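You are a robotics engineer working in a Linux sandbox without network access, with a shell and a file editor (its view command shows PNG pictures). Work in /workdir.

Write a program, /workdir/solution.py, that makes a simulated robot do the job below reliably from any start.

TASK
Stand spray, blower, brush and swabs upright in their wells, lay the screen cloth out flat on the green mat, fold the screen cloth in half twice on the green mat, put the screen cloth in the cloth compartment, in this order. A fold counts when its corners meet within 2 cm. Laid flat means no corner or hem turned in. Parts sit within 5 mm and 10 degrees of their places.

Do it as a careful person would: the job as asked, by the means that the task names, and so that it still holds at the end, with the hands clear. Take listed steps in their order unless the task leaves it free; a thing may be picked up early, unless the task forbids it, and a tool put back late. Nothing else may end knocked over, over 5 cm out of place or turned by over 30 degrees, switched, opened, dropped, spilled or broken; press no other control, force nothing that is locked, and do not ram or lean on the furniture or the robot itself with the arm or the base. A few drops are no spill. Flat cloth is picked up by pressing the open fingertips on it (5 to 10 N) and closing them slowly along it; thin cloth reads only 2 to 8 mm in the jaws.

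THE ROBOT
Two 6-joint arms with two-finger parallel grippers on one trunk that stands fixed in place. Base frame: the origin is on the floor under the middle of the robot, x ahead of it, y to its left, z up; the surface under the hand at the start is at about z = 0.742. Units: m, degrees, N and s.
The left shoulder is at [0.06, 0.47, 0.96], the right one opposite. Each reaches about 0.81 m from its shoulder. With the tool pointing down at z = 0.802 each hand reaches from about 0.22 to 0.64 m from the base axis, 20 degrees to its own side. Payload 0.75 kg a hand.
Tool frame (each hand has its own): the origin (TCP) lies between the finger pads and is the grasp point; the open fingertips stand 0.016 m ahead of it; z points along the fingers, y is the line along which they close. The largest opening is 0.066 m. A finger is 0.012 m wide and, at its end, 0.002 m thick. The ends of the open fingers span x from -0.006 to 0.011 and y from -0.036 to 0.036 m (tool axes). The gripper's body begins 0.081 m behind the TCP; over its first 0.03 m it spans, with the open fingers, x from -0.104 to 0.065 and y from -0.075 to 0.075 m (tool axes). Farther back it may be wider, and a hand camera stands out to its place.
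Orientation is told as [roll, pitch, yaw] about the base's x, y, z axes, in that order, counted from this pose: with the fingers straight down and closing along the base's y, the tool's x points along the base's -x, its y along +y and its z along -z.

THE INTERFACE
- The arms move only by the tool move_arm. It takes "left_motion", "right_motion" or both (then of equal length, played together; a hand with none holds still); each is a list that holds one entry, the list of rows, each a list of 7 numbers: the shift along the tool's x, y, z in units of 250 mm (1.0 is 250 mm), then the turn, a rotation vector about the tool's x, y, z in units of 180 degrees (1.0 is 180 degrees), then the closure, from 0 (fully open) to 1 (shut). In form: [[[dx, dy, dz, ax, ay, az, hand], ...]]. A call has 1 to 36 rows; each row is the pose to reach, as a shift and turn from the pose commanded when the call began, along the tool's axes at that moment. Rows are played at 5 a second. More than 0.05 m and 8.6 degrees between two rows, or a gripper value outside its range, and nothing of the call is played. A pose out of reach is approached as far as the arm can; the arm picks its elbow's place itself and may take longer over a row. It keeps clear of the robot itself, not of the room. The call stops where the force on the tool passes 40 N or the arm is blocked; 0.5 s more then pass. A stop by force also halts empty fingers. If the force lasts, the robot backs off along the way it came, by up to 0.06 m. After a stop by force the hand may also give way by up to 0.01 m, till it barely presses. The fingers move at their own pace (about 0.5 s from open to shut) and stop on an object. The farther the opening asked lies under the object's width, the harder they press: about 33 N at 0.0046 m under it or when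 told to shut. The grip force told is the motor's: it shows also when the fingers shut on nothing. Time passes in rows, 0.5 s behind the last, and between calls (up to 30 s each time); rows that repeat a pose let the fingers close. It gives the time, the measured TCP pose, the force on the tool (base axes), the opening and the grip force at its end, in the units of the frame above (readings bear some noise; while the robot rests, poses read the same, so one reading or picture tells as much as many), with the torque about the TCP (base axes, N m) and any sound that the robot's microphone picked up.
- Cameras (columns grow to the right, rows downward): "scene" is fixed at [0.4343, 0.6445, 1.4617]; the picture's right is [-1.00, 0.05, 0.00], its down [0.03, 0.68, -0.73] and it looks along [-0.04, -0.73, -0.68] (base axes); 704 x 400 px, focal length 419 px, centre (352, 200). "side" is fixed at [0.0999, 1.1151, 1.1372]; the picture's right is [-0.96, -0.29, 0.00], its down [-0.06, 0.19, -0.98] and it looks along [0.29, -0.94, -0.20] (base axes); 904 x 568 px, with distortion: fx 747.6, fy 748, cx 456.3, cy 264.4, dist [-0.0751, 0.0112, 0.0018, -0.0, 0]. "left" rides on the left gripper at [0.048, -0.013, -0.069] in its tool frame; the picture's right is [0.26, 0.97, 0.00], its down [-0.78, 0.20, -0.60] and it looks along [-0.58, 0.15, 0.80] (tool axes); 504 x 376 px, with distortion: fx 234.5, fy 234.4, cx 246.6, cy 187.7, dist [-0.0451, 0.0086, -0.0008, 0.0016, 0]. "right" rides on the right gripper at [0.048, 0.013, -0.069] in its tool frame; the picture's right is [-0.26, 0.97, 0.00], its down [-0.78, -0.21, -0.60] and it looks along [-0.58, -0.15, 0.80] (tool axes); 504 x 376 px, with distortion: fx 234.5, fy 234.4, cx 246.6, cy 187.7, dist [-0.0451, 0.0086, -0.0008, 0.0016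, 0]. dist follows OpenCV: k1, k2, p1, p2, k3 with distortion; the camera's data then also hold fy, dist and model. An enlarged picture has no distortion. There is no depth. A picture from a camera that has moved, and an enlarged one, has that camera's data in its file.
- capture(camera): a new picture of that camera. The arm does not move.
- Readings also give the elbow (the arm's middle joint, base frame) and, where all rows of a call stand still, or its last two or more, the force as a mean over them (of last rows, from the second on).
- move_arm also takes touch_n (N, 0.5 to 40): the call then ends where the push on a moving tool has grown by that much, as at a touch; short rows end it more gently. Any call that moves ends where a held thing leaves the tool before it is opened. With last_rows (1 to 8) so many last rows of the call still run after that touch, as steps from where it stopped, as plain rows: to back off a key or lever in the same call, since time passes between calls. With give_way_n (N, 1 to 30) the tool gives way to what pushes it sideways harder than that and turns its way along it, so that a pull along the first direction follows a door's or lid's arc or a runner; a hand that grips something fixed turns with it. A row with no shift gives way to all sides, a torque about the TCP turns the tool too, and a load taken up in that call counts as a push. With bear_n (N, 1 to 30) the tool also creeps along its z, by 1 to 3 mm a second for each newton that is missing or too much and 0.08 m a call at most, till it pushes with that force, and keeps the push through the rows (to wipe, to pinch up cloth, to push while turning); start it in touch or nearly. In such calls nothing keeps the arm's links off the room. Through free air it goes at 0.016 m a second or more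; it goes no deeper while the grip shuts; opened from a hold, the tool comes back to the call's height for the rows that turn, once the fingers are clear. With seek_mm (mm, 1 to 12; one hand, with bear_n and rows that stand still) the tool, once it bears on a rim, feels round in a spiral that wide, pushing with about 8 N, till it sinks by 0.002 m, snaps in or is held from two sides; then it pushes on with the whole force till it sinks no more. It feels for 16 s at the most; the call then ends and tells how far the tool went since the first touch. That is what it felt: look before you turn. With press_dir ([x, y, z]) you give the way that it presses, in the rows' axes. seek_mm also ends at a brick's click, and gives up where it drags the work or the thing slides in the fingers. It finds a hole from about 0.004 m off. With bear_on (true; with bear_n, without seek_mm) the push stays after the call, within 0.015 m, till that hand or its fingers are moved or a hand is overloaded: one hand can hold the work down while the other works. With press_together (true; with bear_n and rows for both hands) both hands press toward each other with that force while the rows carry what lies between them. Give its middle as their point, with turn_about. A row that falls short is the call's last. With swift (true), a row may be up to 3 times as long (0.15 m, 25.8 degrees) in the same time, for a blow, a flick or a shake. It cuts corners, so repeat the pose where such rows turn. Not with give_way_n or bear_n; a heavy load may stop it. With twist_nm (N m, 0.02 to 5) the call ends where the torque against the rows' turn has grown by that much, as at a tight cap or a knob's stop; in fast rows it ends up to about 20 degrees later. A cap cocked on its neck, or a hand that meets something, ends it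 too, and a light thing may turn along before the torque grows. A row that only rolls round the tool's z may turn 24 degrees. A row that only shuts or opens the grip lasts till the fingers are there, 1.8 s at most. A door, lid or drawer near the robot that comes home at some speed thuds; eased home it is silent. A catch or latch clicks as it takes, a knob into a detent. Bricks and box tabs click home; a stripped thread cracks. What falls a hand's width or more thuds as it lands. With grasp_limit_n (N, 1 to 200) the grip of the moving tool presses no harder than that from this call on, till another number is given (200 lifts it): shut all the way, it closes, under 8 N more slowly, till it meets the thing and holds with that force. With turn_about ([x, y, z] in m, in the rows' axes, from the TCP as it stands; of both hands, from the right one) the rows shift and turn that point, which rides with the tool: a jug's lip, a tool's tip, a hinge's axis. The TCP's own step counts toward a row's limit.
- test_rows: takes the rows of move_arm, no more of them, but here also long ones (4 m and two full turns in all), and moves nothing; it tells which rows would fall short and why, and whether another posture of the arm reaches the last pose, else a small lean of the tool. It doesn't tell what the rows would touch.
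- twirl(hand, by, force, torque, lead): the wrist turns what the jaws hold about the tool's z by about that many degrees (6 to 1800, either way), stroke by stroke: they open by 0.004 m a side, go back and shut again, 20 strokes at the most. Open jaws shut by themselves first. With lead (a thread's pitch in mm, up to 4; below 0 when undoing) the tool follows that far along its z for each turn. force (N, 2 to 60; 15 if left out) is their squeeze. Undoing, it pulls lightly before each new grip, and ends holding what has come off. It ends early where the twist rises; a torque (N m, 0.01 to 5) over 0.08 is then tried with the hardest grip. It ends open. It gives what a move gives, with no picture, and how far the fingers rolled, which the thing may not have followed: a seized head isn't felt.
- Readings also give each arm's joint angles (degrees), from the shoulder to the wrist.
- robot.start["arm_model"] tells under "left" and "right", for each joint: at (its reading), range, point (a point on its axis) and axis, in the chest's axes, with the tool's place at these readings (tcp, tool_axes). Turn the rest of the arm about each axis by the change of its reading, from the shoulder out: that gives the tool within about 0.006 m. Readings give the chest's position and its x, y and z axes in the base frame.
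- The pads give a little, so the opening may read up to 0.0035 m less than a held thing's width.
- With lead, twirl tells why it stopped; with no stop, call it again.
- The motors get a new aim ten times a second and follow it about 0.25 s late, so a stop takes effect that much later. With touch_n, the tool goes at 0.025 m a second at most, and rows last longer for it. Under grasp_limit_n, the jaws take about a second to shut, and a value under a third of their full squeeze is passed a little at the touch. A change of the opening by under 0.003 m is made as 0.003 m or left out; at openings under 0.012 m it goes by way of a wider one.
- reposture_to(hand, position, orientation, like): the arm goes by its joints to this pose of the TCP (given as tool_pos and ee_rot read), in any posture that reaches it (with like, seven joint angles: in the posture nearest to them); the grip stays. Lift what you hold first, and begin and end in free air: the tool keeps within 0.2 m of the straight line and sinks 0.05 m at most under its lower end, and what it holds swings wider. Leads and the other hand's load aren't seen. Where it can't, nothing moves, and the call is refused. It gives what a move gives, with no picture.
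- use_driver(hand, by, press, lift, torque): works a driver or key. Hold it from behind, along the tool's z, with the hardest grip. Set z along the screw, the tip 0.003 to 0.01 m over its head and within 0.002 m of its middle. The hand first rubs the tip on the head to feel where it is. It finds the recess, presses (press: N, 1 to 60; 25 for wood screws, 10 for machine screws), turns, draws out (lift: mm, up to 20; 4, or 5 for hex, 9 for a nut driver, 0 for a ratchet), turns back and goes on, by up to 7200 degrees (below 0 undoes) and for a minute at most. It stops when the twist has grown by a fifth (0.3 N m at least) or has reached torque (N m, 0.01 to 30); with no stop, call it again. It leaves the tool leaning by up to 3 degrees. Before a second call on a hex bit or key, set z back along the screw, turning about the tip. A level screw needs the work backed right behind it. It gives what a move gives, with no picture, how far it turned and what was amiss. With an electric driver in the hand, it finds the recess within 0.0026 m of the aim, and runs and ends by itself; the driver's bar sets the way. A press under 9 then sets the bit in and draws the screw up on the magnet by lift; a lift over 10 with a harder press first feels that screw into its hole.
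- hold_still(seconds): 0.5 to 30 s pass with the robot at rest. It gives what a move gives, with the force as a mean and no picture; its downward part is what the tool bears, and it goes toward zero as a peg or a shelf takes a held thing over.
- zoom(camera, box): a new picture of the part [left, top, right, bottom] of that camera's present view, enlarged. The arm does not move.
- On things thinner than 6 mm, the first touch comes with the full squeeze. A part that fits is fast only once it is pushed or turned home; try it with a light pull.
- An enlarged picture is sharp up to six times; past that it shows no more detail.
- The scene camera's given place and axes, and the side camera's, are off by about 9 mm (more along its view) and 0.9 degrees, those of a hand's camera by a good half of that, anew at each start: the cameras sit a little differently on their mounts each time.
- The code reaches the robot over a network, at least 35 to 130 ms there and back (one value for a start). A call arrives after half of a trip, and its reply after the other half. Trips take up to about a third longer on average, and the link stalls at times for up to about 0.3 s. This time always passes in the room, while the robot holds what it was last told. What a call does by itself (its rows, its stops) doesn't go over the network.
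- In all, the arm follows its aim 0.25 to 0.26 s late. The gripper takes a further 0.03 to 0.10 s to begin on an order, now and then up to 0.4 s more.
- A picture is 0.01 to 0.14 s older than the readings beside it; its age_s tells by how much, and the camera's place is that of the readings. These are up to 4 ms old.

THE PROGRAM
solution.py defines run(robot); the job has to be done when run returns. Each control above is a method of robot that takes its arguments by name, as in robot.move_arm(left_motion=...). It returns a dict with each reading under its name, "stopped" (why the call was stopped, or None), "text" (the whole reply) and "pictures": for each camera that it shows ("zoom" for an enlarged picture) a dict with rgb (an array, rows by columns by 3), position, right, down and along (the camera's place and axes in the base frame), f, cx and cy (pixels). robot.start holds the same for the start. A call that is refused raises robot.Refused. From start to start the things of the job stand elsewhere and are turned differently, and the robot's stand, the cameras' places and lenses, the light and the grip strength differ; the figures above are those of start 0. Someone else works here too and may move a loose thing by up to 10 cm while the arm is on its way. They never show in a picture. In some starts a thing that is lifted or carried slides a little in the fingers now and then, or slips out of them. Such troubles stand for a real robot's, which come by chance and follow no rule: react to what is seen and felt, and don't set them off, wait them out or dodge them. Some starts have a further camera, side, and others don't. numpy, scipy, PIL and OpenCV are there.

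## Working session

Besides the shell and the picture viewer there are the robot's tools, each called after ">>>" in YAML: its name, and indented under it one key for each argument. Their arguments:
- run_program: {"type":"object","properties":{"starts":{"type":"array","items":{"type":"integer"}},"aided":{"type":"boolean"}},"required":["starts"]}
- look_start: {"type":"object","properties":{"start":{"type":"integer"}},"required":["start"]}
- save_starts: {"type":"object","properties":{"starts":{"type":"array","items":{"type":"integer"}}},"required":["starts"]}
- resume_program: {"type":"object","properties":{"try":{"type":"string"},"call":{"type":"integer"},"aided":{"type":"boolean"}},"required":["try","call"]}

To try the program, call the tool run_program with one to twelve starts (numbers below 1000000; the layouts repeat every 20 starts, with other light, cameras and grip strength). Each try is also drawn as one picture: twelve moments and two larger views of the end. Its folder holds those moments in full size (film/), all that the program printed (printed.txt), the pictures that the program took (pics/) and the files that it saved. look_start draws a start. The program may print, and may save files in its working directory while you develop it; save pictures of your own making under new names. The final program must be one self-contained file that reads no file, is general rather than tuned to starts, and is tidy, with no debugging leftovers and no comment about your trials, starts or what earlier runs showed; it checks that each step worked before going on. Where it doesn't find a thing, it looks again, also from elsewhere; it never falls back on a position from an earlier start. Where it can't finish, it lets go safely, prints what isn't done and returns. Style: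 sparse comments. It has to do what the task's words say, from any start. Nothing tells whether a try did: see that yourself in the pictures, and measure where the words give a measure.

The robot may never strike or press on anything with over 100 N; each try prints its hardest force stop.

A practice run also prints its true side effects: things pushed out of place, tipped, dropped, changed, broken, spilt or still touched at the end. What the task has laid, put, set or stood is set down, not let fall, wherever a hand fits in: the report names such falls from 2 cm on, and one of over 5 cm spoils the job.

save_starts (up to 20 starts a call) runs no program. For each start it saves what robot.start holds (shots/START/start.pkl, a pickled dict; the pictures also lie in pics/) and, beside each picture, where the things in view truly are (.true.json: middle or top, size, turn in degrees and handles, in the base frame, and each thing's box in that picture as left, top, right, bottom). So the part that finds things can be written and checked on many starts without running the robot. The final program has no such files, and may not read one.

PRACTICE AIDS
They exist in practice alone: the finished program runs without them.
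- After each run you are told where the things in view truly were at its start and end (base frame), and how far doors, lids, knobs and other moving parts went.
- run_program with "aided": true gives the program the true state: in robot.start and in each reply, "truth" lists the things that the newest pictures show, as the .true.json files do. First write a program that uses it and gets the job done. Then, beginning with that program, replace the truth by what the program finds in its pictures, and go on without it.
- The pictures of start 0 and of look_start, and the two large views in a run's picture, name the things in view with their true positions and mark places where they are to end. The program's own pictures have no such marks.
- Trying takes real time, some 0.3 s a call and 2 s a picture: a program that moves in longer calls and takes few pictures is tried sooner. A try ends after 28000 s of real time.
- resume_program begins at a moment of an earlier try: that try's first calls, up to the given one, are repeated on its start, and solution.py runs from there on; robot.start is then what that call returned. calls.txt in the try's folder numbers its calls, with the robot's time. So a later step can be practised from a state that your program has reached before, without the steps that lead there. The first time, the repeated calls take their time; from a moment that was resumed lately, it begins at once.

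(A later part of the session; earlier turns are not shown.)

```bash
cd /workdir; cat src/e_sheet.py src/g_fingers.py
```

```text
# ---------------------------------------------------------------- seeing the cloth

CLOTH = 0.294
CLOTH_Z = MAT_Z + 0.001
# How far outside the hem its outline is seen.
HALO = 0.0025
CLEAN = 1.0
# A pinch leaves a crease that would turn a corner up, so it is made this far along a hem, and just inside it.
DEEP = 0.0445
INSET = 0.0175


def yellowness(view):
    """Above 0.5 on the cloth, in its shadows and its sheen too."""
    _, red, blue = view.colours(0.6)
    hue, logs = (red > -0.05) & (red < 0.6), view.logs(0.6)
    chroma, sure = np.exp(logs[0]) - np.exp(logs[2]), hue & (red - blue > 1.0)
    level = np.median(chroma[sure]) if sure.sum() > 50 else np.inf
    return hue * np.maximum((red - blue) / 2.0, 1.2 * chroma / level).clip(0, 1)


class Hold:
    """A place on the cloth's outline, with the way into the cloth."""

    def __init__(self, point, inward=None, flaw=0.0):
        self.point, self.inward, self.flaw = point, inward, flaw

    def spots(self, toward=None):
        return [] if self.inward is None else [(0.0, self.point + 0.007 * self.inward, self.inward)]


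class Vertex:
    """A convex bend of the cloth's outline, with the two edges that leave it."""

    def __init__(self, outline, index):
        self.tip = outline[index]
        self.edges, anchors, runs = [], [], []
        for way in (-1, 1):
            points = outline[(index + way * np.arange(4, len(outline) // 2)) % len(outline)]
            middle = points[:16].mean(0)
            along = np.linalg.svd(points[:16] - middle)[2][0]
            along *= np.sign(along @ (middle - self.tip))
            reach = (points - self.tip) @ along
            astray = abs((points - middle) @ left_of(along)) > 0.004 + 0.1 * reach
            self.edges.append(along)
            anchors.append(middle)
            runs.append(reach[np.argmax(np.r_[astray[1:], True])])
        self.inward = unit(sum(self.edges))
        self.angle = np.degrees(np.arccos(np.clip(self.edges[0] @ self.edges[1], -1, 1)))
        normals = left_of(np.array(self.edges))
        self.normals = normals * np.sign(normals @ self.inward)[:, None]
        self.point = self.tip
        if 50 < self.angle < 130:
            self.point = np.linalg.solve(self.normals, (self.normals * anchors).sum(1))
        self.blunt = norm(self.point - self.tip)
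        self.flaw = abs(self.angle - 90) / 25 + self.blunt / 0.025 + max(0.0, 1 - min(runs) / 0.09)

    def spots(self, toward=None):
        """Places to pinch, as (cost, middle, way of closing); the best closes across the way to the other hand."""
        return [(0.0 if toward is None else 4 * abs(edge @ unit(toward)), self.point + DEEP * edge + INSET * normal, edge)
                for edge, normal in zip(self.edges, self.normals)]


class Sheet:
    """The cloth's outline on the table."""

    def __init__(self, grid, mask, z):
        cells = max(cv2.findContours(mask.astype(np.uint8), cv2.RETR_EXTERNAL, cv2.CHAIN_APPROX_NONE)[0], key=len)
        rough = gaussian_filter(grid.points(cells[:, 0]), (1.2, 0), mode="wrap")
        rough = np.vstack([rough, rough[:1]])
        length = np.r_[0, np.cumsum(norm(np.diff(rough, axis=0)))]
        outline = np.stack([np.interp(np.arange(0, length[-1], 0.002), length, c) for c in rough.T], -1)
        area = (left_of(outline) * np.roll(outline, -1, 0)).sum() / 2
        self.grid, self.mask, self.z = grid, mask, z
        self.outline, self.area = outline[::1 if area > 0 else -1], abs(area)
        self.centre = grid.xy[mask].mean(0)
        self.box = Rectangle.around(self.outline)
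        before = self.outline - np.roll(self.outline, 10, 0)
        after = np.roll(before, -10, 0)
        bend = np.degrees(np.arctan2((left_of(before) * after).sum(1), (before * after).sum(1)))
        self.bend, self.normals = bend, left_of(unit(np.roll(self.outline, -4, 0) - np.roll(self.outline, 4, 0)))
        peaks = (bend > 28) & (bend == np.max([np.roll(bend, k) for k in range(-10, 11)], 0))
        self.vertices = [Vertex(self.outline, k) for k in np.flatnonzero(peaks)]

    def nearest(self, point):
        return min(self.vertices, key=lambda v: norm(v.point - point))

    def holds(self, clear=0.035):
        """The clean corners, and places on smooth stretches of the outline."""
        tips = np.array([v.tip for v in self.vertices] + [[9, 9]])
        smooth = ((abs(self.bend) < 20) & self.covers(self.outline + 0.032 * self.normals)
                  & (norm(self.outline[:, None] - tips).min(1) > clear))
        return [v for v in self.vertices if v.flaw < CLEAN] + [
            Hold(self.outline[k], self.normals[k], CLEAN + abs(self.bend[k]) / 40) for k in np.flatnonzero(smooth)[::5]]

    def covers(self, points):
        return sample(np.float32(self.mask), self.grid.cells(points), 0) > 0.5

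    def shift_in(self, view, spot, reach):
        """How far the outline near a spot lies from where it was, by a closer view."""
        near = (norm(self.outline - spot) < 0.07) & view.shows(np.c_[self.outline, np.full(len(self.outline), self.z)])
        tries = np.mgrid[-reach:reach + 1e-4:0.001, -reach:reach + 1e-4:0.001].reshape(2, -1).T
        yellow = cv2.GaussianBlur(np.float32(yellowness(view) > 0.5), (0, 0), 1.5)
        inner, outer = (self.outline[near] + tries[:, None] + step * self.normals[near] for step in (0.0025, -0.0025))
        inner, outer = (sample(yellow, view.project(np.dstack([xy, np.full(xy.shape[:2], self.z)])), 0) for xy in (inner, outer))
        rating = (inner - outer).sum(1) / (near.sum() + 3) - 0.12 * norm(tries) / reach
        log("shift", tries[rating.argmax()], round(rating.max(), 2), near.sum())
        if rating.max() < 0.22:
            raise Lost
        return tries[rating.argmax()]

    def gap_to(self, points):
        return norm(np.asarray(points)[..., None, :] - self.outline).min(-1)

    def corners(self):
        """Where straight lines through its sides meet, as [near, far][right, left]; or None."""
        local, half, lines = self.box.local(self.outline), self.box.size / 2, []
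        for axis, sign in itertools.product((0, 1), (-1, 1)):
            side = local[(sign * local[:, axis] > half[axis] - 0.03) & (abs(local[:, 1 - axis]) < half[1 - axis] - 0.032)]
            if len(side) < 20:
                return None
            slope, offset = np.polyfit(side[:, 1 - axis], side[:, axis], 1)
            lines.append(np.r_[np.roll([1, -slope], axis), offset])
        return self.box.point([[np.linalg.solve([a[:2], b[:2]], [a[2], b[2]]) for b in lines[2:]] for a in lines[:2]])

    def misfit(self, depth, width):
        """How far it is from a full rectangle of this size along x and y: by its sides' lengths, and by their bends."""
        corners = self.corners()
        if corners is None:
            return np.inf, np.inf
        ring = corners.reshape(4, 2)[[0, 2, 3, 1]]
        lengths = norm(np.roll(ring, -1, 0) - ring) - 2 * HALO - (depth, width, depth, width)
        rim = np.linspace(ring, np.roll(ring, -1, 0), 100).reshape(-1, 2)
        gaps = norm(rim[:, None] - self.outline)
        return abs(lengths).max(), max(gaps.min(0).max(), gaps.min(1).max())


def sheet_in(views, z):
    """The cloth where all hand cameras that see a place show it, or None. The scene camera fills in the rest."""
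    grid = Raster((0.12, -0.75), (0.85, 0.55), 0.0015)
    points = np.dstack([grid.xy, np.full(grid.shape, z)])[::3, ::3]
    yellow = np.array([grid.warp(view, yellowness(view), z) > 0.5 for view in views])
    shown = np.array([cv2.resize(view.shows(points).astype(np.uint8), grid.shape[::-1]) > 0 for view in views[:-1]])
    mask = np.where(shown.any(0), (yellow[:-1] | ~shown).all(0), yellow.any(0))
    parts = blobs(morph(mask, cv2.MORPH_CLOSE, 5), 1000)
    return Sheet(grid, parts[0], z) if parts else None


def see_cloth(rig, around, sides=HANDS, distance=0.48, z=CLOTH_Z):
    """Looks at the cloth with these hands, and again from elsewhere if it is not where it was thought."""
    for elsewhere in ((0.38, 0.15), (0.45, -0.15), (0.42, -0.4), (0.55, 0.2), (0.42, 0.0)):
        rig.lift(*sides, height=0.9)
        rig.move(speed=0.22, closures=dict.fromkeys(sides, 0.0),
                 **{side: rig.vantage(side, at(around, z), distance) for side in sides})
        region = at(around, z) + 0.25 * np.array(list(itertools.product((-1, 1), (-1, 1), (0,))))
        views = [rig.look(side) for side in sides] + [rig.look_at("scene", region, 1.0)]
        sheet = sheet_in(views, z)
        if sheet and norm(sheet.centre - around) < 0.13:
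            sheet.views = views
            return sheet
        around = sheet.centre if sheet else np.array(elsewhere)
    raise GiveUp("the cloth was not found")
# ---------------------------------------------------------------- taking and putting down cloth

PINCH = 0.043
PINCH_FORCE = 7
EMPTY = 0.0006
SIGN = {"left": 1, "right": -1}

Grip = namedtuple("Grip", "cost pose way")


def other_than(side):
    return HANDS[side == "left"]


def tipped(point, axes):
    """The pose with the fingertips at this point."""
    return point - TIP * axes[:, 2], axes


def pitched(pose, way, degrees):
    """The pose turned about its fingertips, so that they point more to this way."""
    return tipped(tip_of(pose), rotation(np.radians(-degrees) * at(left_of(way), 0)) @ pose[1])


class Fingers:
    """The two hands as they take, carry and put down cloth."""

    def __init__(self, rig, obstacles):
        self.rig, self.arms, self.obstacles = rig, rig.arms, obstacles
        self.misses = 0

    def holding(self):
        return [side for side in HANDS if self.arms[side].closure > 0.9]

    def tip(self, side):
        return tip_of(self.arms[side].pose)

    def pose(self, side, point, yaw):
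        pose = self.arms[side].reach(point, yaw, ahead=TIP)
        if pose is None:
            raise Lost
        return pose

    def grips(self, side, spots, keys=(), swings=(0, 20, -20)):
        """Grips at these spots from which the keys, as (point, turn), can be reached; the best first."""
        arm, grips = self.arms[side], []
        for (cost, middle, way), swing, turn in itertools.product(spots, swings, (90, -90)):
            closing = bearing(way) + swing
            pose = arm.level(at(middle, CLOTH_Z), closing + turn)
            if pose is None or middle[0] < 0.262 or room([pose, raised(pose, 0.05)], PINCH, self.obstacles) < 0.006:
                continue
            route = [pose, arm.reach(pose[0] + 0.12 * UP, closing + turn)]
            route += [arm.reach(key, closing + turn + more, ahead=TIP) for key, more in keys]
            if all(route):
                rolls = np.array([wrap(arm.yaw(step) - arm.outward(step[0])) for step in route])
                if abs(np.diff(rolls)).max() < 170:
                    grips.append(Grip(cost + abs(swing) / 10 + lean_of(pose) / 20 + abs(rolls).max() / 120, pose, towards(closing)))
        return sorted(grips, key=lambda grip: grip.cost)

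    def approach(self, sheet, poses, opening, height, reach=0.01):
        """Checks from close by where the cloth is, and brings the open fingers down to this height over the poses."""
        rig, over = self.rig, {side: self.arms[side].above(pose, 0.12) for side, pose in poses.items()}
        closures = dict.fromkeys(poses, 1 - opening / JAW)
        if rig.move(speed=0.22, closures=closures, **over):
            rig.park(*poses)
            if rig.move(speed=0.22, closures=closures, **over):
                raise Lost
        if sheet:
            poses = {side: (pose[0] + at(sheet.shift_in(rig.look(side), tip_of(pose)[:2], reach), 0), pose[1])
                     for side, pose in poses.items()}
        stopped = rig.move(speed=0.14, **{side: raised(pose, height + 0.02) for side, pose in poses.items()})
        rig.settle(*poses, within=0.0015)
        if stopped or any(norm(self.arms[side].pose[0] - self.arms[side].goal[0]) > 0.008 for side in poses):
            raise Lost
        rig.move(speed=0.06, relax=False, **{side: raised(pose, height) for side, pose in poses.items()})

    def pinch(self, sheet, grips, opening=PINCH, height=0.002, tries=3):
        """Presses the open fingertips on the cloth and closes them. A hand that misses tries again farther in."""
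        self.misses += 1
        for attempt in range(tries):
            self.approach(sheet, {side: (grip.pose[0] + at(grip.way, 0) * 0.004 * attempt, grip.pose[1])
                                  for side, grip in grips.items()}, opening, height, 0.03 if attempt else 0.01)
            for side in grips:
                self.rig.press(side, PINCH_FORCE, bear_on=True)
            for side in grips:
                for rows in (6, 2, 2):
                    if not self.rig.press(side, PINCH_FORCE, 0.0, rows=rows):
                        break
            goals = {side: self.arms[side].goal for side in grips}
            for lift in (0.004, 0.018):
                self.rig.move(speed=0.06, **{side: raised(goal, lift) for side, goal in goals.items()})
            log("pinched", [(side, self.arms[side].gap) for side in grips])
            grips = {side: grip for side, grip in grips.items() if self.arms[side].gap < EMPTY}
            if not grips:
                self.misses = 0
                return
        raise Lost

    def clasp(self, side):
        """Closes the fingers round a loop of cloth, without pressing on what lies under it."""
        self.rig.jaws({side: 0.0}, rows=6)
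        self.rig.jaws({side: 0.0})
        log("clasped", self.arms[side].gap)

    def carry(self, speed, **routes):
        stopped = self.rig.move(speed=speed, **routes)
        if stopped or any(self.arms[side].gap < EMPTY for side in routes):
            raise Lost

    def smooth(self, shifts, force=4):
        """Presses the held pleats on the mat and opens them, while each hand slides by its shift."""
        plans = {}
        for side, shift in shifts.items():
            arm = self.arms[side]
            self.rig.press(side, force, bear_on=True)
            plans[side] = [(arm.inverse(arm.aim[0] + at(shift, 0) * part, arm.aim[1], arm.wanted), 1 - min(1.0, 2 * part) * PINCH / JAW)
                           for part in np.arange(1, 11) / 10]
        self.rig.send(plans, bear_n=force)
        for side in shifts:
            arm = self.arms[side]
            arm.aim = (at(arm.aim[0], arm.forward(arm.joints)[0][2]), arm.aim[1])
            arm.goal, arm.wanted, arm.aim_known = arm.pose, arm.joints, False
        self.rig.lift(*shifts)

    def release(self, *sides, opening=0.03):
        if sides:
            self.rig.jaws(dict.fromkeys(sides, opening), rows=3)
            self.rig.lift(*sides)

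    def put_down(self):
        """Lays down whatever still hangs from a hand, and lifts both hands clear."""
        self.release(*[side for side in self.holding() if self.arms[side].gap < EMPTY])
        sides = self.holding()
        high = [side for side in sides if self.tip(side)[2] > MAT_Z + 0.04]
        if len(sides) == 1 and high:
            self.rig.park(other_than(sides[0]))
        routes = {side: self.arms[side].reach(np.array([0.45, SIGN[side] * 0.12 - 0.05, MAT_Z + 0.015]),
                                              self.arms[side].yaw(self.arms[side].goal), ahead=TIP) for side in high}
        if routes and all(routes.values()):
            self.rig.move(**routes)
        self.release(*sides)
        self.rig.lift(*HANDS)
```

```bash
cd /workdir; cat src/h_spread.py
```

```text
# ---------------------------------------------------------------- spreading the cloth

# The fingertips' x from the mat's middle and their height as the cloth hangs and as it is laid.
# It touches down on a shallow slope, so that its lower end trails and is not folded under.
AWAY = [(-0.1, 0.3), (-0.21, 0.255), (-0.085, 0.18), (0.05, 0.05), (0.08, 0.012)]
HOME = [(0.07, 0.285), (0.16, 0.25), (0.075, 0.203), (-0.06, 0.07)]
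HOME_END = -0.1


class Lay:
    """The way of both hands as they hang the cloth up between them and lay it on the mat."""

    def __init__(self, mat, steps, turn=0):
        self.frame, self.steps = Rectangle(mat.point([0, 0.022]), mat.yaw + turn, mat.size), steps
        self.way = unit(self.frame.axes[0] * (steps[-1][0] - steps[1][0]))

    def points(self, side, span):
        return [at(self.frame.point([x, SIGN[side] * span / 2]), MAT_Z + height) for x, height in self.steps]

    def poses(self, arm, yaw, span):
        """The poses of one hand, with the yaw nearest to this one that it can have in them all."""
        for change in sorted(range(-180, 180, 15), key=abs):
            poses = [arm.reach(point, yaw + change, ahead=TIP) for point in self.points(arm.side, span)]
            if all(poses):
                return poses
        raise Lost


class Spreader:
    """Works the cloth out of its heap until it lies flat on the mat."""

    def __init__(self, fingers, mat):
        self.fingers, self.rig, self.mat = fingers, fingers.rig, mat
        self.around, self.trail = mat.point([-0.1, 0.22]), None
        self.away, self.home = Lay(mat, AWAY), Lay(mat, HOME)

    def look(self):
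        sheet = see_cloth(self.rig, self.around, [side for side in HANDS if side not in self.fingers.holding()])
        self.around = sheet.centre
        note("look", self.rig, sheet)
        return sheet

    def hanging(self, side):
        """How far the cloth hangs down from this hand, as the other hand and the scene camera see it."""
        rig, tip, watcher = self.rig, self.fingers.tip(side), self.rig.arms[other_than(side)]
        out = watcher.outward(tip)
        rig.move(speed=0.22, **{watcher.side: (at(watcher.shoulder[:2] + 0.25 * towards(out), 0.92), facing(out, 12))})
        points = tip + np.mgrid[-0.08:0.08:0.005, -0.08:0.08:0.005, MAT_Z - tip[2]:0:0.005].reshape(3, -1).T
        views = [rig.look(watcher.side), rig.look("scene")]
        yellow = np.array([sample(yellowness(view), view.project(points), 0) > 0.5 for view in views])
        inside = yellow.any(0) & (yellow | ~np.array([view.shows(points) for view in views])).all(0)
        length = tip[2] - np.sort(points[inside, 2])[3] if inside.sum() > 50 else 0.0
        log("hanging", round(length, 3), "true", round(tip[2] - true_corners(rig)[:, 2].min(), 3), inside.sum())
        return max(length, 0.2)

    def track(self, side, length=0.37):
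        """The fingertips' places as one hand hangs the cloth up and draws it out."""
        top, end = np.array([0.45, -0.13 * SIGN[side]]), np.array([0.33, 0.305 * SIGN[side]])
        steps = (0, 0.41), (0, min(0.41, length + 0.012)), (0.33, length - 0.06), (0.93, 0.035), (1, 0.016)
        return [at(top + (end - top) * part, MAT_Z + height) for part, height in steps]

    def draw_out(self, sheet, corner):
        """Hangs the cloth up by a corner, or else by its middle, and draws it out. Gives whether it could."""
        if corner:
            spots, inward = corner.spots(), corner.inward
        else:
            depth = cv2.distanceTransform(sheet.mask.astype(np.uint8), cv2.DIST_L2, 3)
            middle = sheet.grid.xy[np.unravel_index(depth.argmax(), depth.shape)]
            spots, inward = [(0, middle, way) for way in towards(np.arange(0, 180, 30)).T], None
        spot, choices = spots[0][1], []
        for side in HANDS:
            track = self.track(side)
            turn = 0 if inward is None else wrap(bearing(track[0] - track[-1]) - bearing(inward))
            keys = [(at(spot, 0.9), 0), (at((spot + track[0][:2]) / 2, 1.1), turn / 2)] + [(key, turn) for key in track]
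            choices += [(side, grip, keys) for grip in self.fingers.grips(side, spots, keys)]
        if not choices:
            return False
        fingers, (side, grip, keys) = self.fingers, min(choices, key=lambda choice: choice[1].cost)
        self.rig.park(other_than(side))
        fingers.pinch(sheet if corner else None, {side: grip}, height=0.002 if corner else 0.012)
        yaw = self.rig.arms[side].yaw(grip.pose)
        route, yaw = [fingers.pose(side, key, yaw + turn) for key, turn in keys[:3]], yaw + keys[-1][1]
        for _ in range(2):
            self.around, self.trail = self.mat.point([-0.05, 0.12]), None
            fingers.carry(0.19, **{side: route})
            length = self.hanging(side)
            track = self.track(side, length)
            fingers.carry(0.17, **{side: [fingers.pose(side, key, yaw) for key in track[1:]]})
            self.trail = unit((track[0] - track[-1])[:2])
            self.around = track[-1][:2] + 0.6 * length * self.trail
            if length < 1.12 * CLOTH or self.widen(side):
                break
            route = [fingers.pose(side, key, yaw) for key in (at(self.around, 1.1), track[0])]
        return True

    def swing(self, poses, turn, lay):
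        """The routes that lift both hands from these poses, take them round by the turn and on through the lay."""
        half, routes = (tip_of(poses["left"]) - tip_of(poses["right"])) / 2, {}
        for side, arm in self.rig.arms.items():
            lifted = arm.above(poses[side], 0.06)
            rest = lay.poses(arm, arm.yaw(lifted) + turn, 2 * norm(half))
            position, axes = arm.line(lifted, rest[0], 2)[0]
            bulge = SIGN[side] * (1 - np.cos(np.radians(turn / 2))) * yawed(turn / 2) @ half
            routes[side] = [lifted, arm.reach(position + bulge, arm.yaw((position, axes))) or (position, axes)] + rest
        return routes

    def pair_up(self, options, turn, lay):
        """The best grips with which the arms stay apart, or None. A hand without options keeps its hold."""
        arms = self.rig.arms
        for pair in sorted(itertools.product(*options.values()), key=lambda pair: sum(grip.cost for grip in pair))[:10]:
            grips = dict(zip(options, pair))
            poses = {side: grips[side].pose if side in grips else arm.goal for side, arm in arms.items()}
            with contextlib.suppress(Lost):
                routes = {side: [arms[side].above(poses[side], 0.12 * (side in grips)), poses[side]] + route
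                          for side, route in self.swing(poses, turn, lay).items()}
                if self.rig.gaps(self.rig.paths(routes, 0.4)).min() > 0.006:
                    return grips
        return None

    def plan_lay(self, left, right, lay, held=None):
        """The cost, the grips and the turn that bring two holds on the cloth side by side; or None."""
        line = left.point - right.point
        turn, options = wrap(lay.frame.yaw + 90 - bearing(line)), {}
        for side, spots in ("left", left.spots(-line)), ("right", right.spots(line)):
            if side != held:
                keys = [(point, turn) for point in lay.points(side, norm(line) - INSET)]
                options[side] = line[1] > -0.05 and self.fingers.grips(side, spots, keys)
                if not options[side]:
                    return None
        grips = self.pair_up(options, turn, lay)
        return grips and (abs(turn) / 60 + sum(grip.cost for grip in grips.values()), grips, turn)

    def hang_and_lay(self, turn, lay):
        """Hangs what both hands hold up between them at the first step, pulls it taut and carries it through the others."""
        fingers, arms = self.fingers, self.rig.arms
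        self.around, self.trail = self.mat.point([-0.03, 0.03]), None
        span = norm(fingers.tip("left") - fingers.tip("right"))
        routes = self.swing({side: arm.goal for side, arm in arms.items()}, turn, lay)
        fingers.carry(0.17, **{side: route[:3] for side, route in routes.items()})
        for _ in range(2):
            self.rig.press("right", 2, rows=15, way=-at(lay.frame.axes[1], 0))
            span, before = norm(fingers.tip("left") - fingers.tip("right")) - 0.002, span
            if span < before + 0.035:
                break
        log("span", span, [arm.gap for arm in arms.values()])
        note("hung", self.rig)
        routes = {side: lay.poses(arms[side], arms[side].yaw(route[-1]), span) for side, route in routes.items()}
        fingers.carry(0.17, **{side: route[1:2] for side, route in routes.items()})
        fingers.carry(0.14, **{side: route[2:] for side, route in routes.items()})
        self.trail = -lay.way

    def set_flat(self):
        """Ends a lay towards the robot: the hem is set down pointing ahead, and the pleats are pulled open."""
        frame, way, routes = self.home.frame, self.home.way, {}
        for side, arm in self.rig.arms.items():
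            spot = frame.point([HOME_END, frame.local(tip_of(arm.goal))[1]])
            axes = facing(frame.yaw + 90 + 180 * round((arm.yaw(arm.goal) - frame.yaw - 90) / 180))
            for pitch in range(30, -1, -3):
                routes[side] = [pitched(tipped(at(spot - way * back, MAT_Z + height), axes), way, degrees)
                                for back, height, degrees in ((0, 0.037, pitch), (0.02, 0.009, pitch), (0.02, 0.006, -4))]
                if all(map(arm.can, routes[side])):
                    break
            else:
                raise Lost
        self.fingers.carry(0.07, **routes)
        self.fingers.smooth({side: 0.065 * way + 0.009 * SIGN[side] * frame.axes[1] for side in HANDS})

    def lag(self, sheet, point):
        """How far a point lies from the end that hung lowest. That end is a true corner, and not a fold."""
        return np.inf if self.trail is None else (sheet.outline @ self.trail).max() - point @ self.trail

    def lay_by_best(self, sheet, pairs, held=None):
        """Lays the cloth by the best of these pairs of holds, given as (cost, left one, right one)."""
        def plans():
            for cost, left, right in sorted(pairs, key=lambda pair: pair[0])[:60]:
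                line = left.point - right.point
                last = (isinstance(left, Vertex) and isinstance(right, Vertex) and norm(line) > CLOTH - 0.02
                        and (sheet.centre - right.point) @ left_of(line) < 0)
                lay = self.home if last else self.away
                plan = self.plan_lay(left, right, lay, held)
                if plan:
                    log("  plan", round(cost + plan[0], 2), round(cost, 2), [(type(h).__name__, h.point, round(float(h.flaw), 2)) for h in (left, right)], "turn", round(plan[2]), last)
                    yield cost + plan[0], *plan[1:], lay

        plan = min(itertools.islice(plans(), 6), key=lambda plan: plan[0], default=None)
        if plan is None:
            return False
        _, grips, turn, lay = plan
        self.fingers.pinch(sheet, grips)
        self.hang_and_lay(turn, lay)
        if lay is self.home:
            self.set_flat()
        return True

    def lay_by_hem(self, sheet, held=None):
        """Lays the cloth by two holds that look like the ends of one hem, if there are such."""
        holds, spread, pairs = sheet.holds(), sheet.area / CLOTH ** 2, []
        holds += [v for v in sheet.vertices if v.flaw >= CLEAN and self.lag(sheet, v.tip) < 0.02 and 50 < v.angle < 130]
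        ends = {side: [Hold(self.fingers.tip(side)[:2])] if side == held else holds for side in HANDS}
        slack = DEEP if held else 0.0
        for left, right in itertools.product(*ends.values()):
            span = norm(left.point - right.point)
            if not 0.21 - slack / 2 < span < CLOTH + 0.012:
                continue
            trailing = any(self.lag(sheet, hold.point) < 0.05 and (held or isinstance(hold, Vertex)) for hold in (left, right))
            if spread > 0.76 or trailing and (held or spread > 0.53):
                sag = max(0.0, sheet.gap_to(np.linspace(left.point, right.point, 12)[2:-2]).max() - slack)
                if sag < 0.03:
                    short = abs(CLOTH - slack - span)
                    pairs.append((2 * (left.flaw + right.flaw) + sag / 0.012 + short / 0.04 - trailing, left, right))
        return self.lay_by_best(sheet, pairs, held)

    def widen(self, held):
        """With a corner in hand, lays the cloth by a hem near the opposite corner, then by the next corner."""
        sheet, anchor = self.look(), Hold(self.fingers.tip(held)[:2])
        reach = norm(sheet.outline - anchor.point)
        log("widen", held, reach.max())
        pairs = []
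        for hold in sheet.holds(0.02) if reach.max() > 1.08 * CLOTH else ():
            aside = norm(hold.point - sheet.outline[reach.argmax()])
            if abs(aside - 0.095) < 0.035 and isinstance(hold, Hold):
                cost = abs(aside - 0.09) / 0.02 + 2 * hold.flaw - norm(hold.point - anchor.point) / 0.03
                pairs.append((cost, *(anchor, hold)[::SIGN[held]]))
        if not self.lay_by_best(sheet, pairs, held):
            return False
        self.fingers.release(other_than(held))
        self.lay_by_hem(self.look(), held)
        return True

    def step(self, sheet):
        """One move that brings the cloth nearer to lying flat. After misses it tries other holds."""
        misses = self.fingers.misses
        if misses < 2 and self.lay_by_hem(sheet):
            return
        if self.trail is None:
            corners = [(v.flaw - 4 * norm(v.point - sheet.centre), v) for v in sheet.vertices if v.flaw < CLEAN]
        else:
            corners = [(v.flaw + self.lag(sheet, v.tip) / 0.025, v) for v in sheet.vertices if self.lag(sheet, v.tip) < 0.06]
        corners = [v for _, v in sorted(corners, key=lambda corner: corner[0])][max(0, misses - 1):]
        log("draw", self.trail, misses, [(v.point, round(v.flaw, 2)) for v in corners])
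        any(self.draw_out(sheet, corner) for corner in corners + [None])
```

```bash
cd /workdir; cat src/i_folds.py src/z_run.py
```

```text
# ---------------------------------------------------------------- folding and stowing the cloth

HALF = CLOTH / 2
ROUNDS = 30
# How far the sides of a flat cloth may be off in length and in straightness.
FLAT = (0.012, 0.0105)
CLOTH_STEPS = ["lay the cloth out flat", "fold it once", "fold it a second time", "put it in its compartment"]
# The first fold is laid a little askew, which brings the folded edge within the left arm's reach.
FOLD = [(0.0, 0.157), (0.08, 0.147), (0.03, 0.122), (-0.077, 0.04), (-0.117, 0.012)]
FOLD_TURN = -15
TWO_LAYERS = 0.0025
LOOP = 0.04
RIDGE_LIFT = 0.08


class Folder(Spreader):
    """Spreads the cloth, folds it twice by hanging it doubled, and lays it into the case."""

    def __init__(self, fingers, mat, packer):
        super().__init__(fingers, mat)
        self.packer, self.done, self.tolerance = packer, 0, np.array(FLAT)
        self.fold, self.margin = Lay(mat, FOLD, FOLD_TURN), 0.007

    def lies_as(self, sheet, depth, width, within):
        """Whether the cloth lies on the mat, about square to it, as a rectangle of this size."""
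        log("misfit", depth, width, np.round(sheet.misfit(depth, width), 4), round(sheet.box.yaw, 1))
        return ((np.array(sheet.misfit(depth, width)) < within).all() and abs(sheet.box.yaw) < 28
                and (abs(self.mat.local(sheet.outline)) < self.mat.size / 2 + HALO).all())

    def fold_first(self, sheet):
        """Pinches the cloth up at the middles of its sides, so that it hangs doubled, and lays it down so."""
        options, turn = {}, self.fold.frame.yaw - sheet.box.yaw
        for side, (near, far) in zip(HANDS[::-1], sheet.corners().swapaxes(0, 1)):
            middle = (near + far) / 2 - SIGN[side] * 0.014 * sheet.box.axes[1]
            options[side] = self.fingers.grips(side, [(0, middle, unit(far - near))], (), (0,))
        grips = self.pair_up(options, turn, self.fold)
        if grips is None:
            return self.step(sheet)
        self.fingers.pinch(sheet, grips, LOOP, tries=1)
        self.done, self.margin = 2, 0.007
        self.hang_and_lay(turn, self.fold)

    def lay_packet(self, yaw, frame, x, floor, length):
        """Lays the packet that hangs from the right hand around this place on a frame's x axis, its fold to the right."""
        end = HALF / 2
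        steps = ((0.13, length + 0.045), (end, length + 0.003), (end - 0.035, length - 0.02),
                 (end + 0.03 - length, 0.045), (end - length, 0.016))
        route = [self.fingers.pose("right", at(frame.point([x, y]), floor + height), yaw) for y, height in steps]
        self.around, self.trail = frame.point([x, 0]), unit([1, 1])
        self.fingers.carry(0.12, right=route[:1])
        self.fingers.carry(0.1, right=route[1:])
        self.fingers.release("right", opening=0.035)

    def fold_second(self, strip):
        """The left hand pleats the folded edge and lifts it. The right one takes the ridge of both layers that rises."""
        fingers, rig, (left, right) = self.fingers, self.rig, self.rig.arms.values()
        near, far = strip.corners().mean(1)
        inward = unit(far - near)
        heading, spot = bearing(inward), near + self.margin * inward + 0.002 * left_of(inward)
        pleat = next(filter(left.can, (tipped(at(spot, CLOTH_Z), facing(heading - skew, 35)) for skew in range(0, 13, 2))), None)
        if pleat is None:
            return self.step(strip)
        rig.park("right")
        fingers.pinch(strip, {"left": Grip(0, pleat, inward)}, 0.046, tries=1)
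        spot = fingers.tip("left")[:2]
        if left.gap < TWO_LAYERS:
            self.done, self.margin = 2 if self.margin > 0.003 else 0, self.margin - 0.002
            return fingers.smooth({"left": np.zeros(2)})
        fingers.carry(0.06, left=tipped(at(spot, MAT_Z + RIDGE_LIFT), pleat[1]))
        ridge = tipped(at(spot + 0.048 * inward, MAT_Z + 0.029), facing(heading, -26))
        rig.move(speed=0.2, closures={"right": 1 - 0.05 / JAW}, right=tipped(tip_of(ridge) + at(0.07 * inward, 0.08), facing(heading, -16)))
        rig.move(speed=0.1, close=True, right=backed(ridge, 0.04))
        rig.settle("right")
        rig.move(speed=0.06, close=True, right=ridge)
        rig.settle("right")
        note("ridge", rig, pts=around(at(spot + 0.05 * inward, 0.76), 0.1))
        fingers.clasp("right")
        rig.jaws({"left": 0.025})
        rig.move(speed=0.1, close=True, left=[backed(left.goal, 0.03), raised(backed(left.goal, 0.03), 0.06)])
        rig.park("left")
        self.done = 3 if right.gap > TWO_LAYERS else 0
        fingers.carry(0.1, right=fingers.pose("right", at(spot + 0.068 * inward, MAT_Z + 0.152), heading))
        note("doubled", rig, pts=around(at(spot + 0.05 * inward, 0.82), 0.12))
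        self.lay_packet(self.mat.yaw, self.mat, -0.06, MAT_Z, HALF - 0.025)

    def stow(self, packet):
        """Takes the packet by the loop of its fold and lays it into the compartment. Gives whether it lies inside."""
        fingers, packer = self.fingers, self.packer
        packer.find_case()
        fingers.obstacles = packer.obstacles(None)
        case, (start, end) = packer.case, packet.corners().mean(0)
        way = unit(end - start)
        yaw = bearing(way) - 90
        fingers.approach(packet, {"right": fingers.pose("right", at(start + 0.012 * way, MAT_Z), yaw)}, LOOP, 0.006)
        self.rig.settle("right")
        fingers.clasp("right")
        tip = fingers.tip("right")[:2]
        length = (end - tip) @ way
        fingers.carry(0.1, right=[fingers.pose("right", at(tip + ahead * way, MAT_Z + height), yaw)
                                  for ahead, height in ((0.005, 0.05), (0.04, 0.1), (0.05, length + 0.04))])
        note("lifted", self.rig, pts=around(at(tip + 0.05 * way, 0.82), 0.12))
        self.lay_packet(case.yaw, case, COMPARTMENT[0], FLOOR_Z, length)
        view = packer.find_case()
        packet = sheet_in([view, self.rig.look("scene")], FLOOR_Z + 0.007)
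        packer.confirm(view)
        if packet is None:
            return False
        packet.views = [view, view]
        note("stowed", self.rig, packet)
        log("off", packer.case.local(packet.box.centre) - COMPARTMENT, packet.box.yaw - packer.case.yaw, packet.misfit(HALF, HALF))
        return (abs(packer.case.local(packet.outline) - COMPARTMENT).max() < COMPARTMENT_SIZE / 2
                and abs(packet.box.size - HALF).max() < 0.025)

    def work(self):
        for _ in range(ROUNDS):
            sheet = self.look()
            with contextlib.suppress(Lost):
                if self.done == 3 and self.lies_as(sheet, HALF, HALF, 0.03):
                    if self.stow(sheet):
                        return
                elif self.done == 2 and self.lies_as(sheet, HALF, CLOTH, 0.025):
                    self.fold_second(sheet)
                elif self.lies_as(sheet, CLOTH, CLOTH, self.tolerance):
                    self.done = 1
                    self.fold_first(sheet)
                else:
                    self.done = 0
                    if max(sheet.misfit(CLOTH, CLOTH)) < 0.03:
                        self.tolerance = np.minimum(self.tolerance + 0.002, 1.5 * np.array(FLAT))
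                    self.step(sheet)
            self.fingers.put_down()
        raise GiveUp("the cloth could not be folded")
# ---------------------------------------------------------------- the job

def withdraw(rig):
    rig.lift(*HANDS, height=TRAVEL_Z)
    rig.park()


def run(robot):
    rig, items, packer, folder = Rig(robot), kit(), None, None
    try:
        mat = calibrate(rig)
        packer = Packer(rig, mat, items)
        packer.find_case()
        for item in items:
            packer.pack(item)
        packer.heap = packer.heap[:0]
        withdraw(rig)
        folder = Folder(Fingers(rig, packer.obstacles(None)), mat, packer)
        folder.work()
        print("The kit is packed.")
    except Exception as trouble:
        log(traceback.format_exc())
        undone = [f"stand the {item.name} in its well" for item in items if not item.packed]
        undone += CLOTH_STEPS[folder.done if folder else 0:]
        print(f"Stopped: {str(trouble) or type(trouble).__name__}. Not done: {', '.join(undone)}.")
        if packer and packer.held:
            packer.set_down(packer.loose()[0])
        elif folder:
            folder.fingers.put_down()
    withdraw(rig)
```

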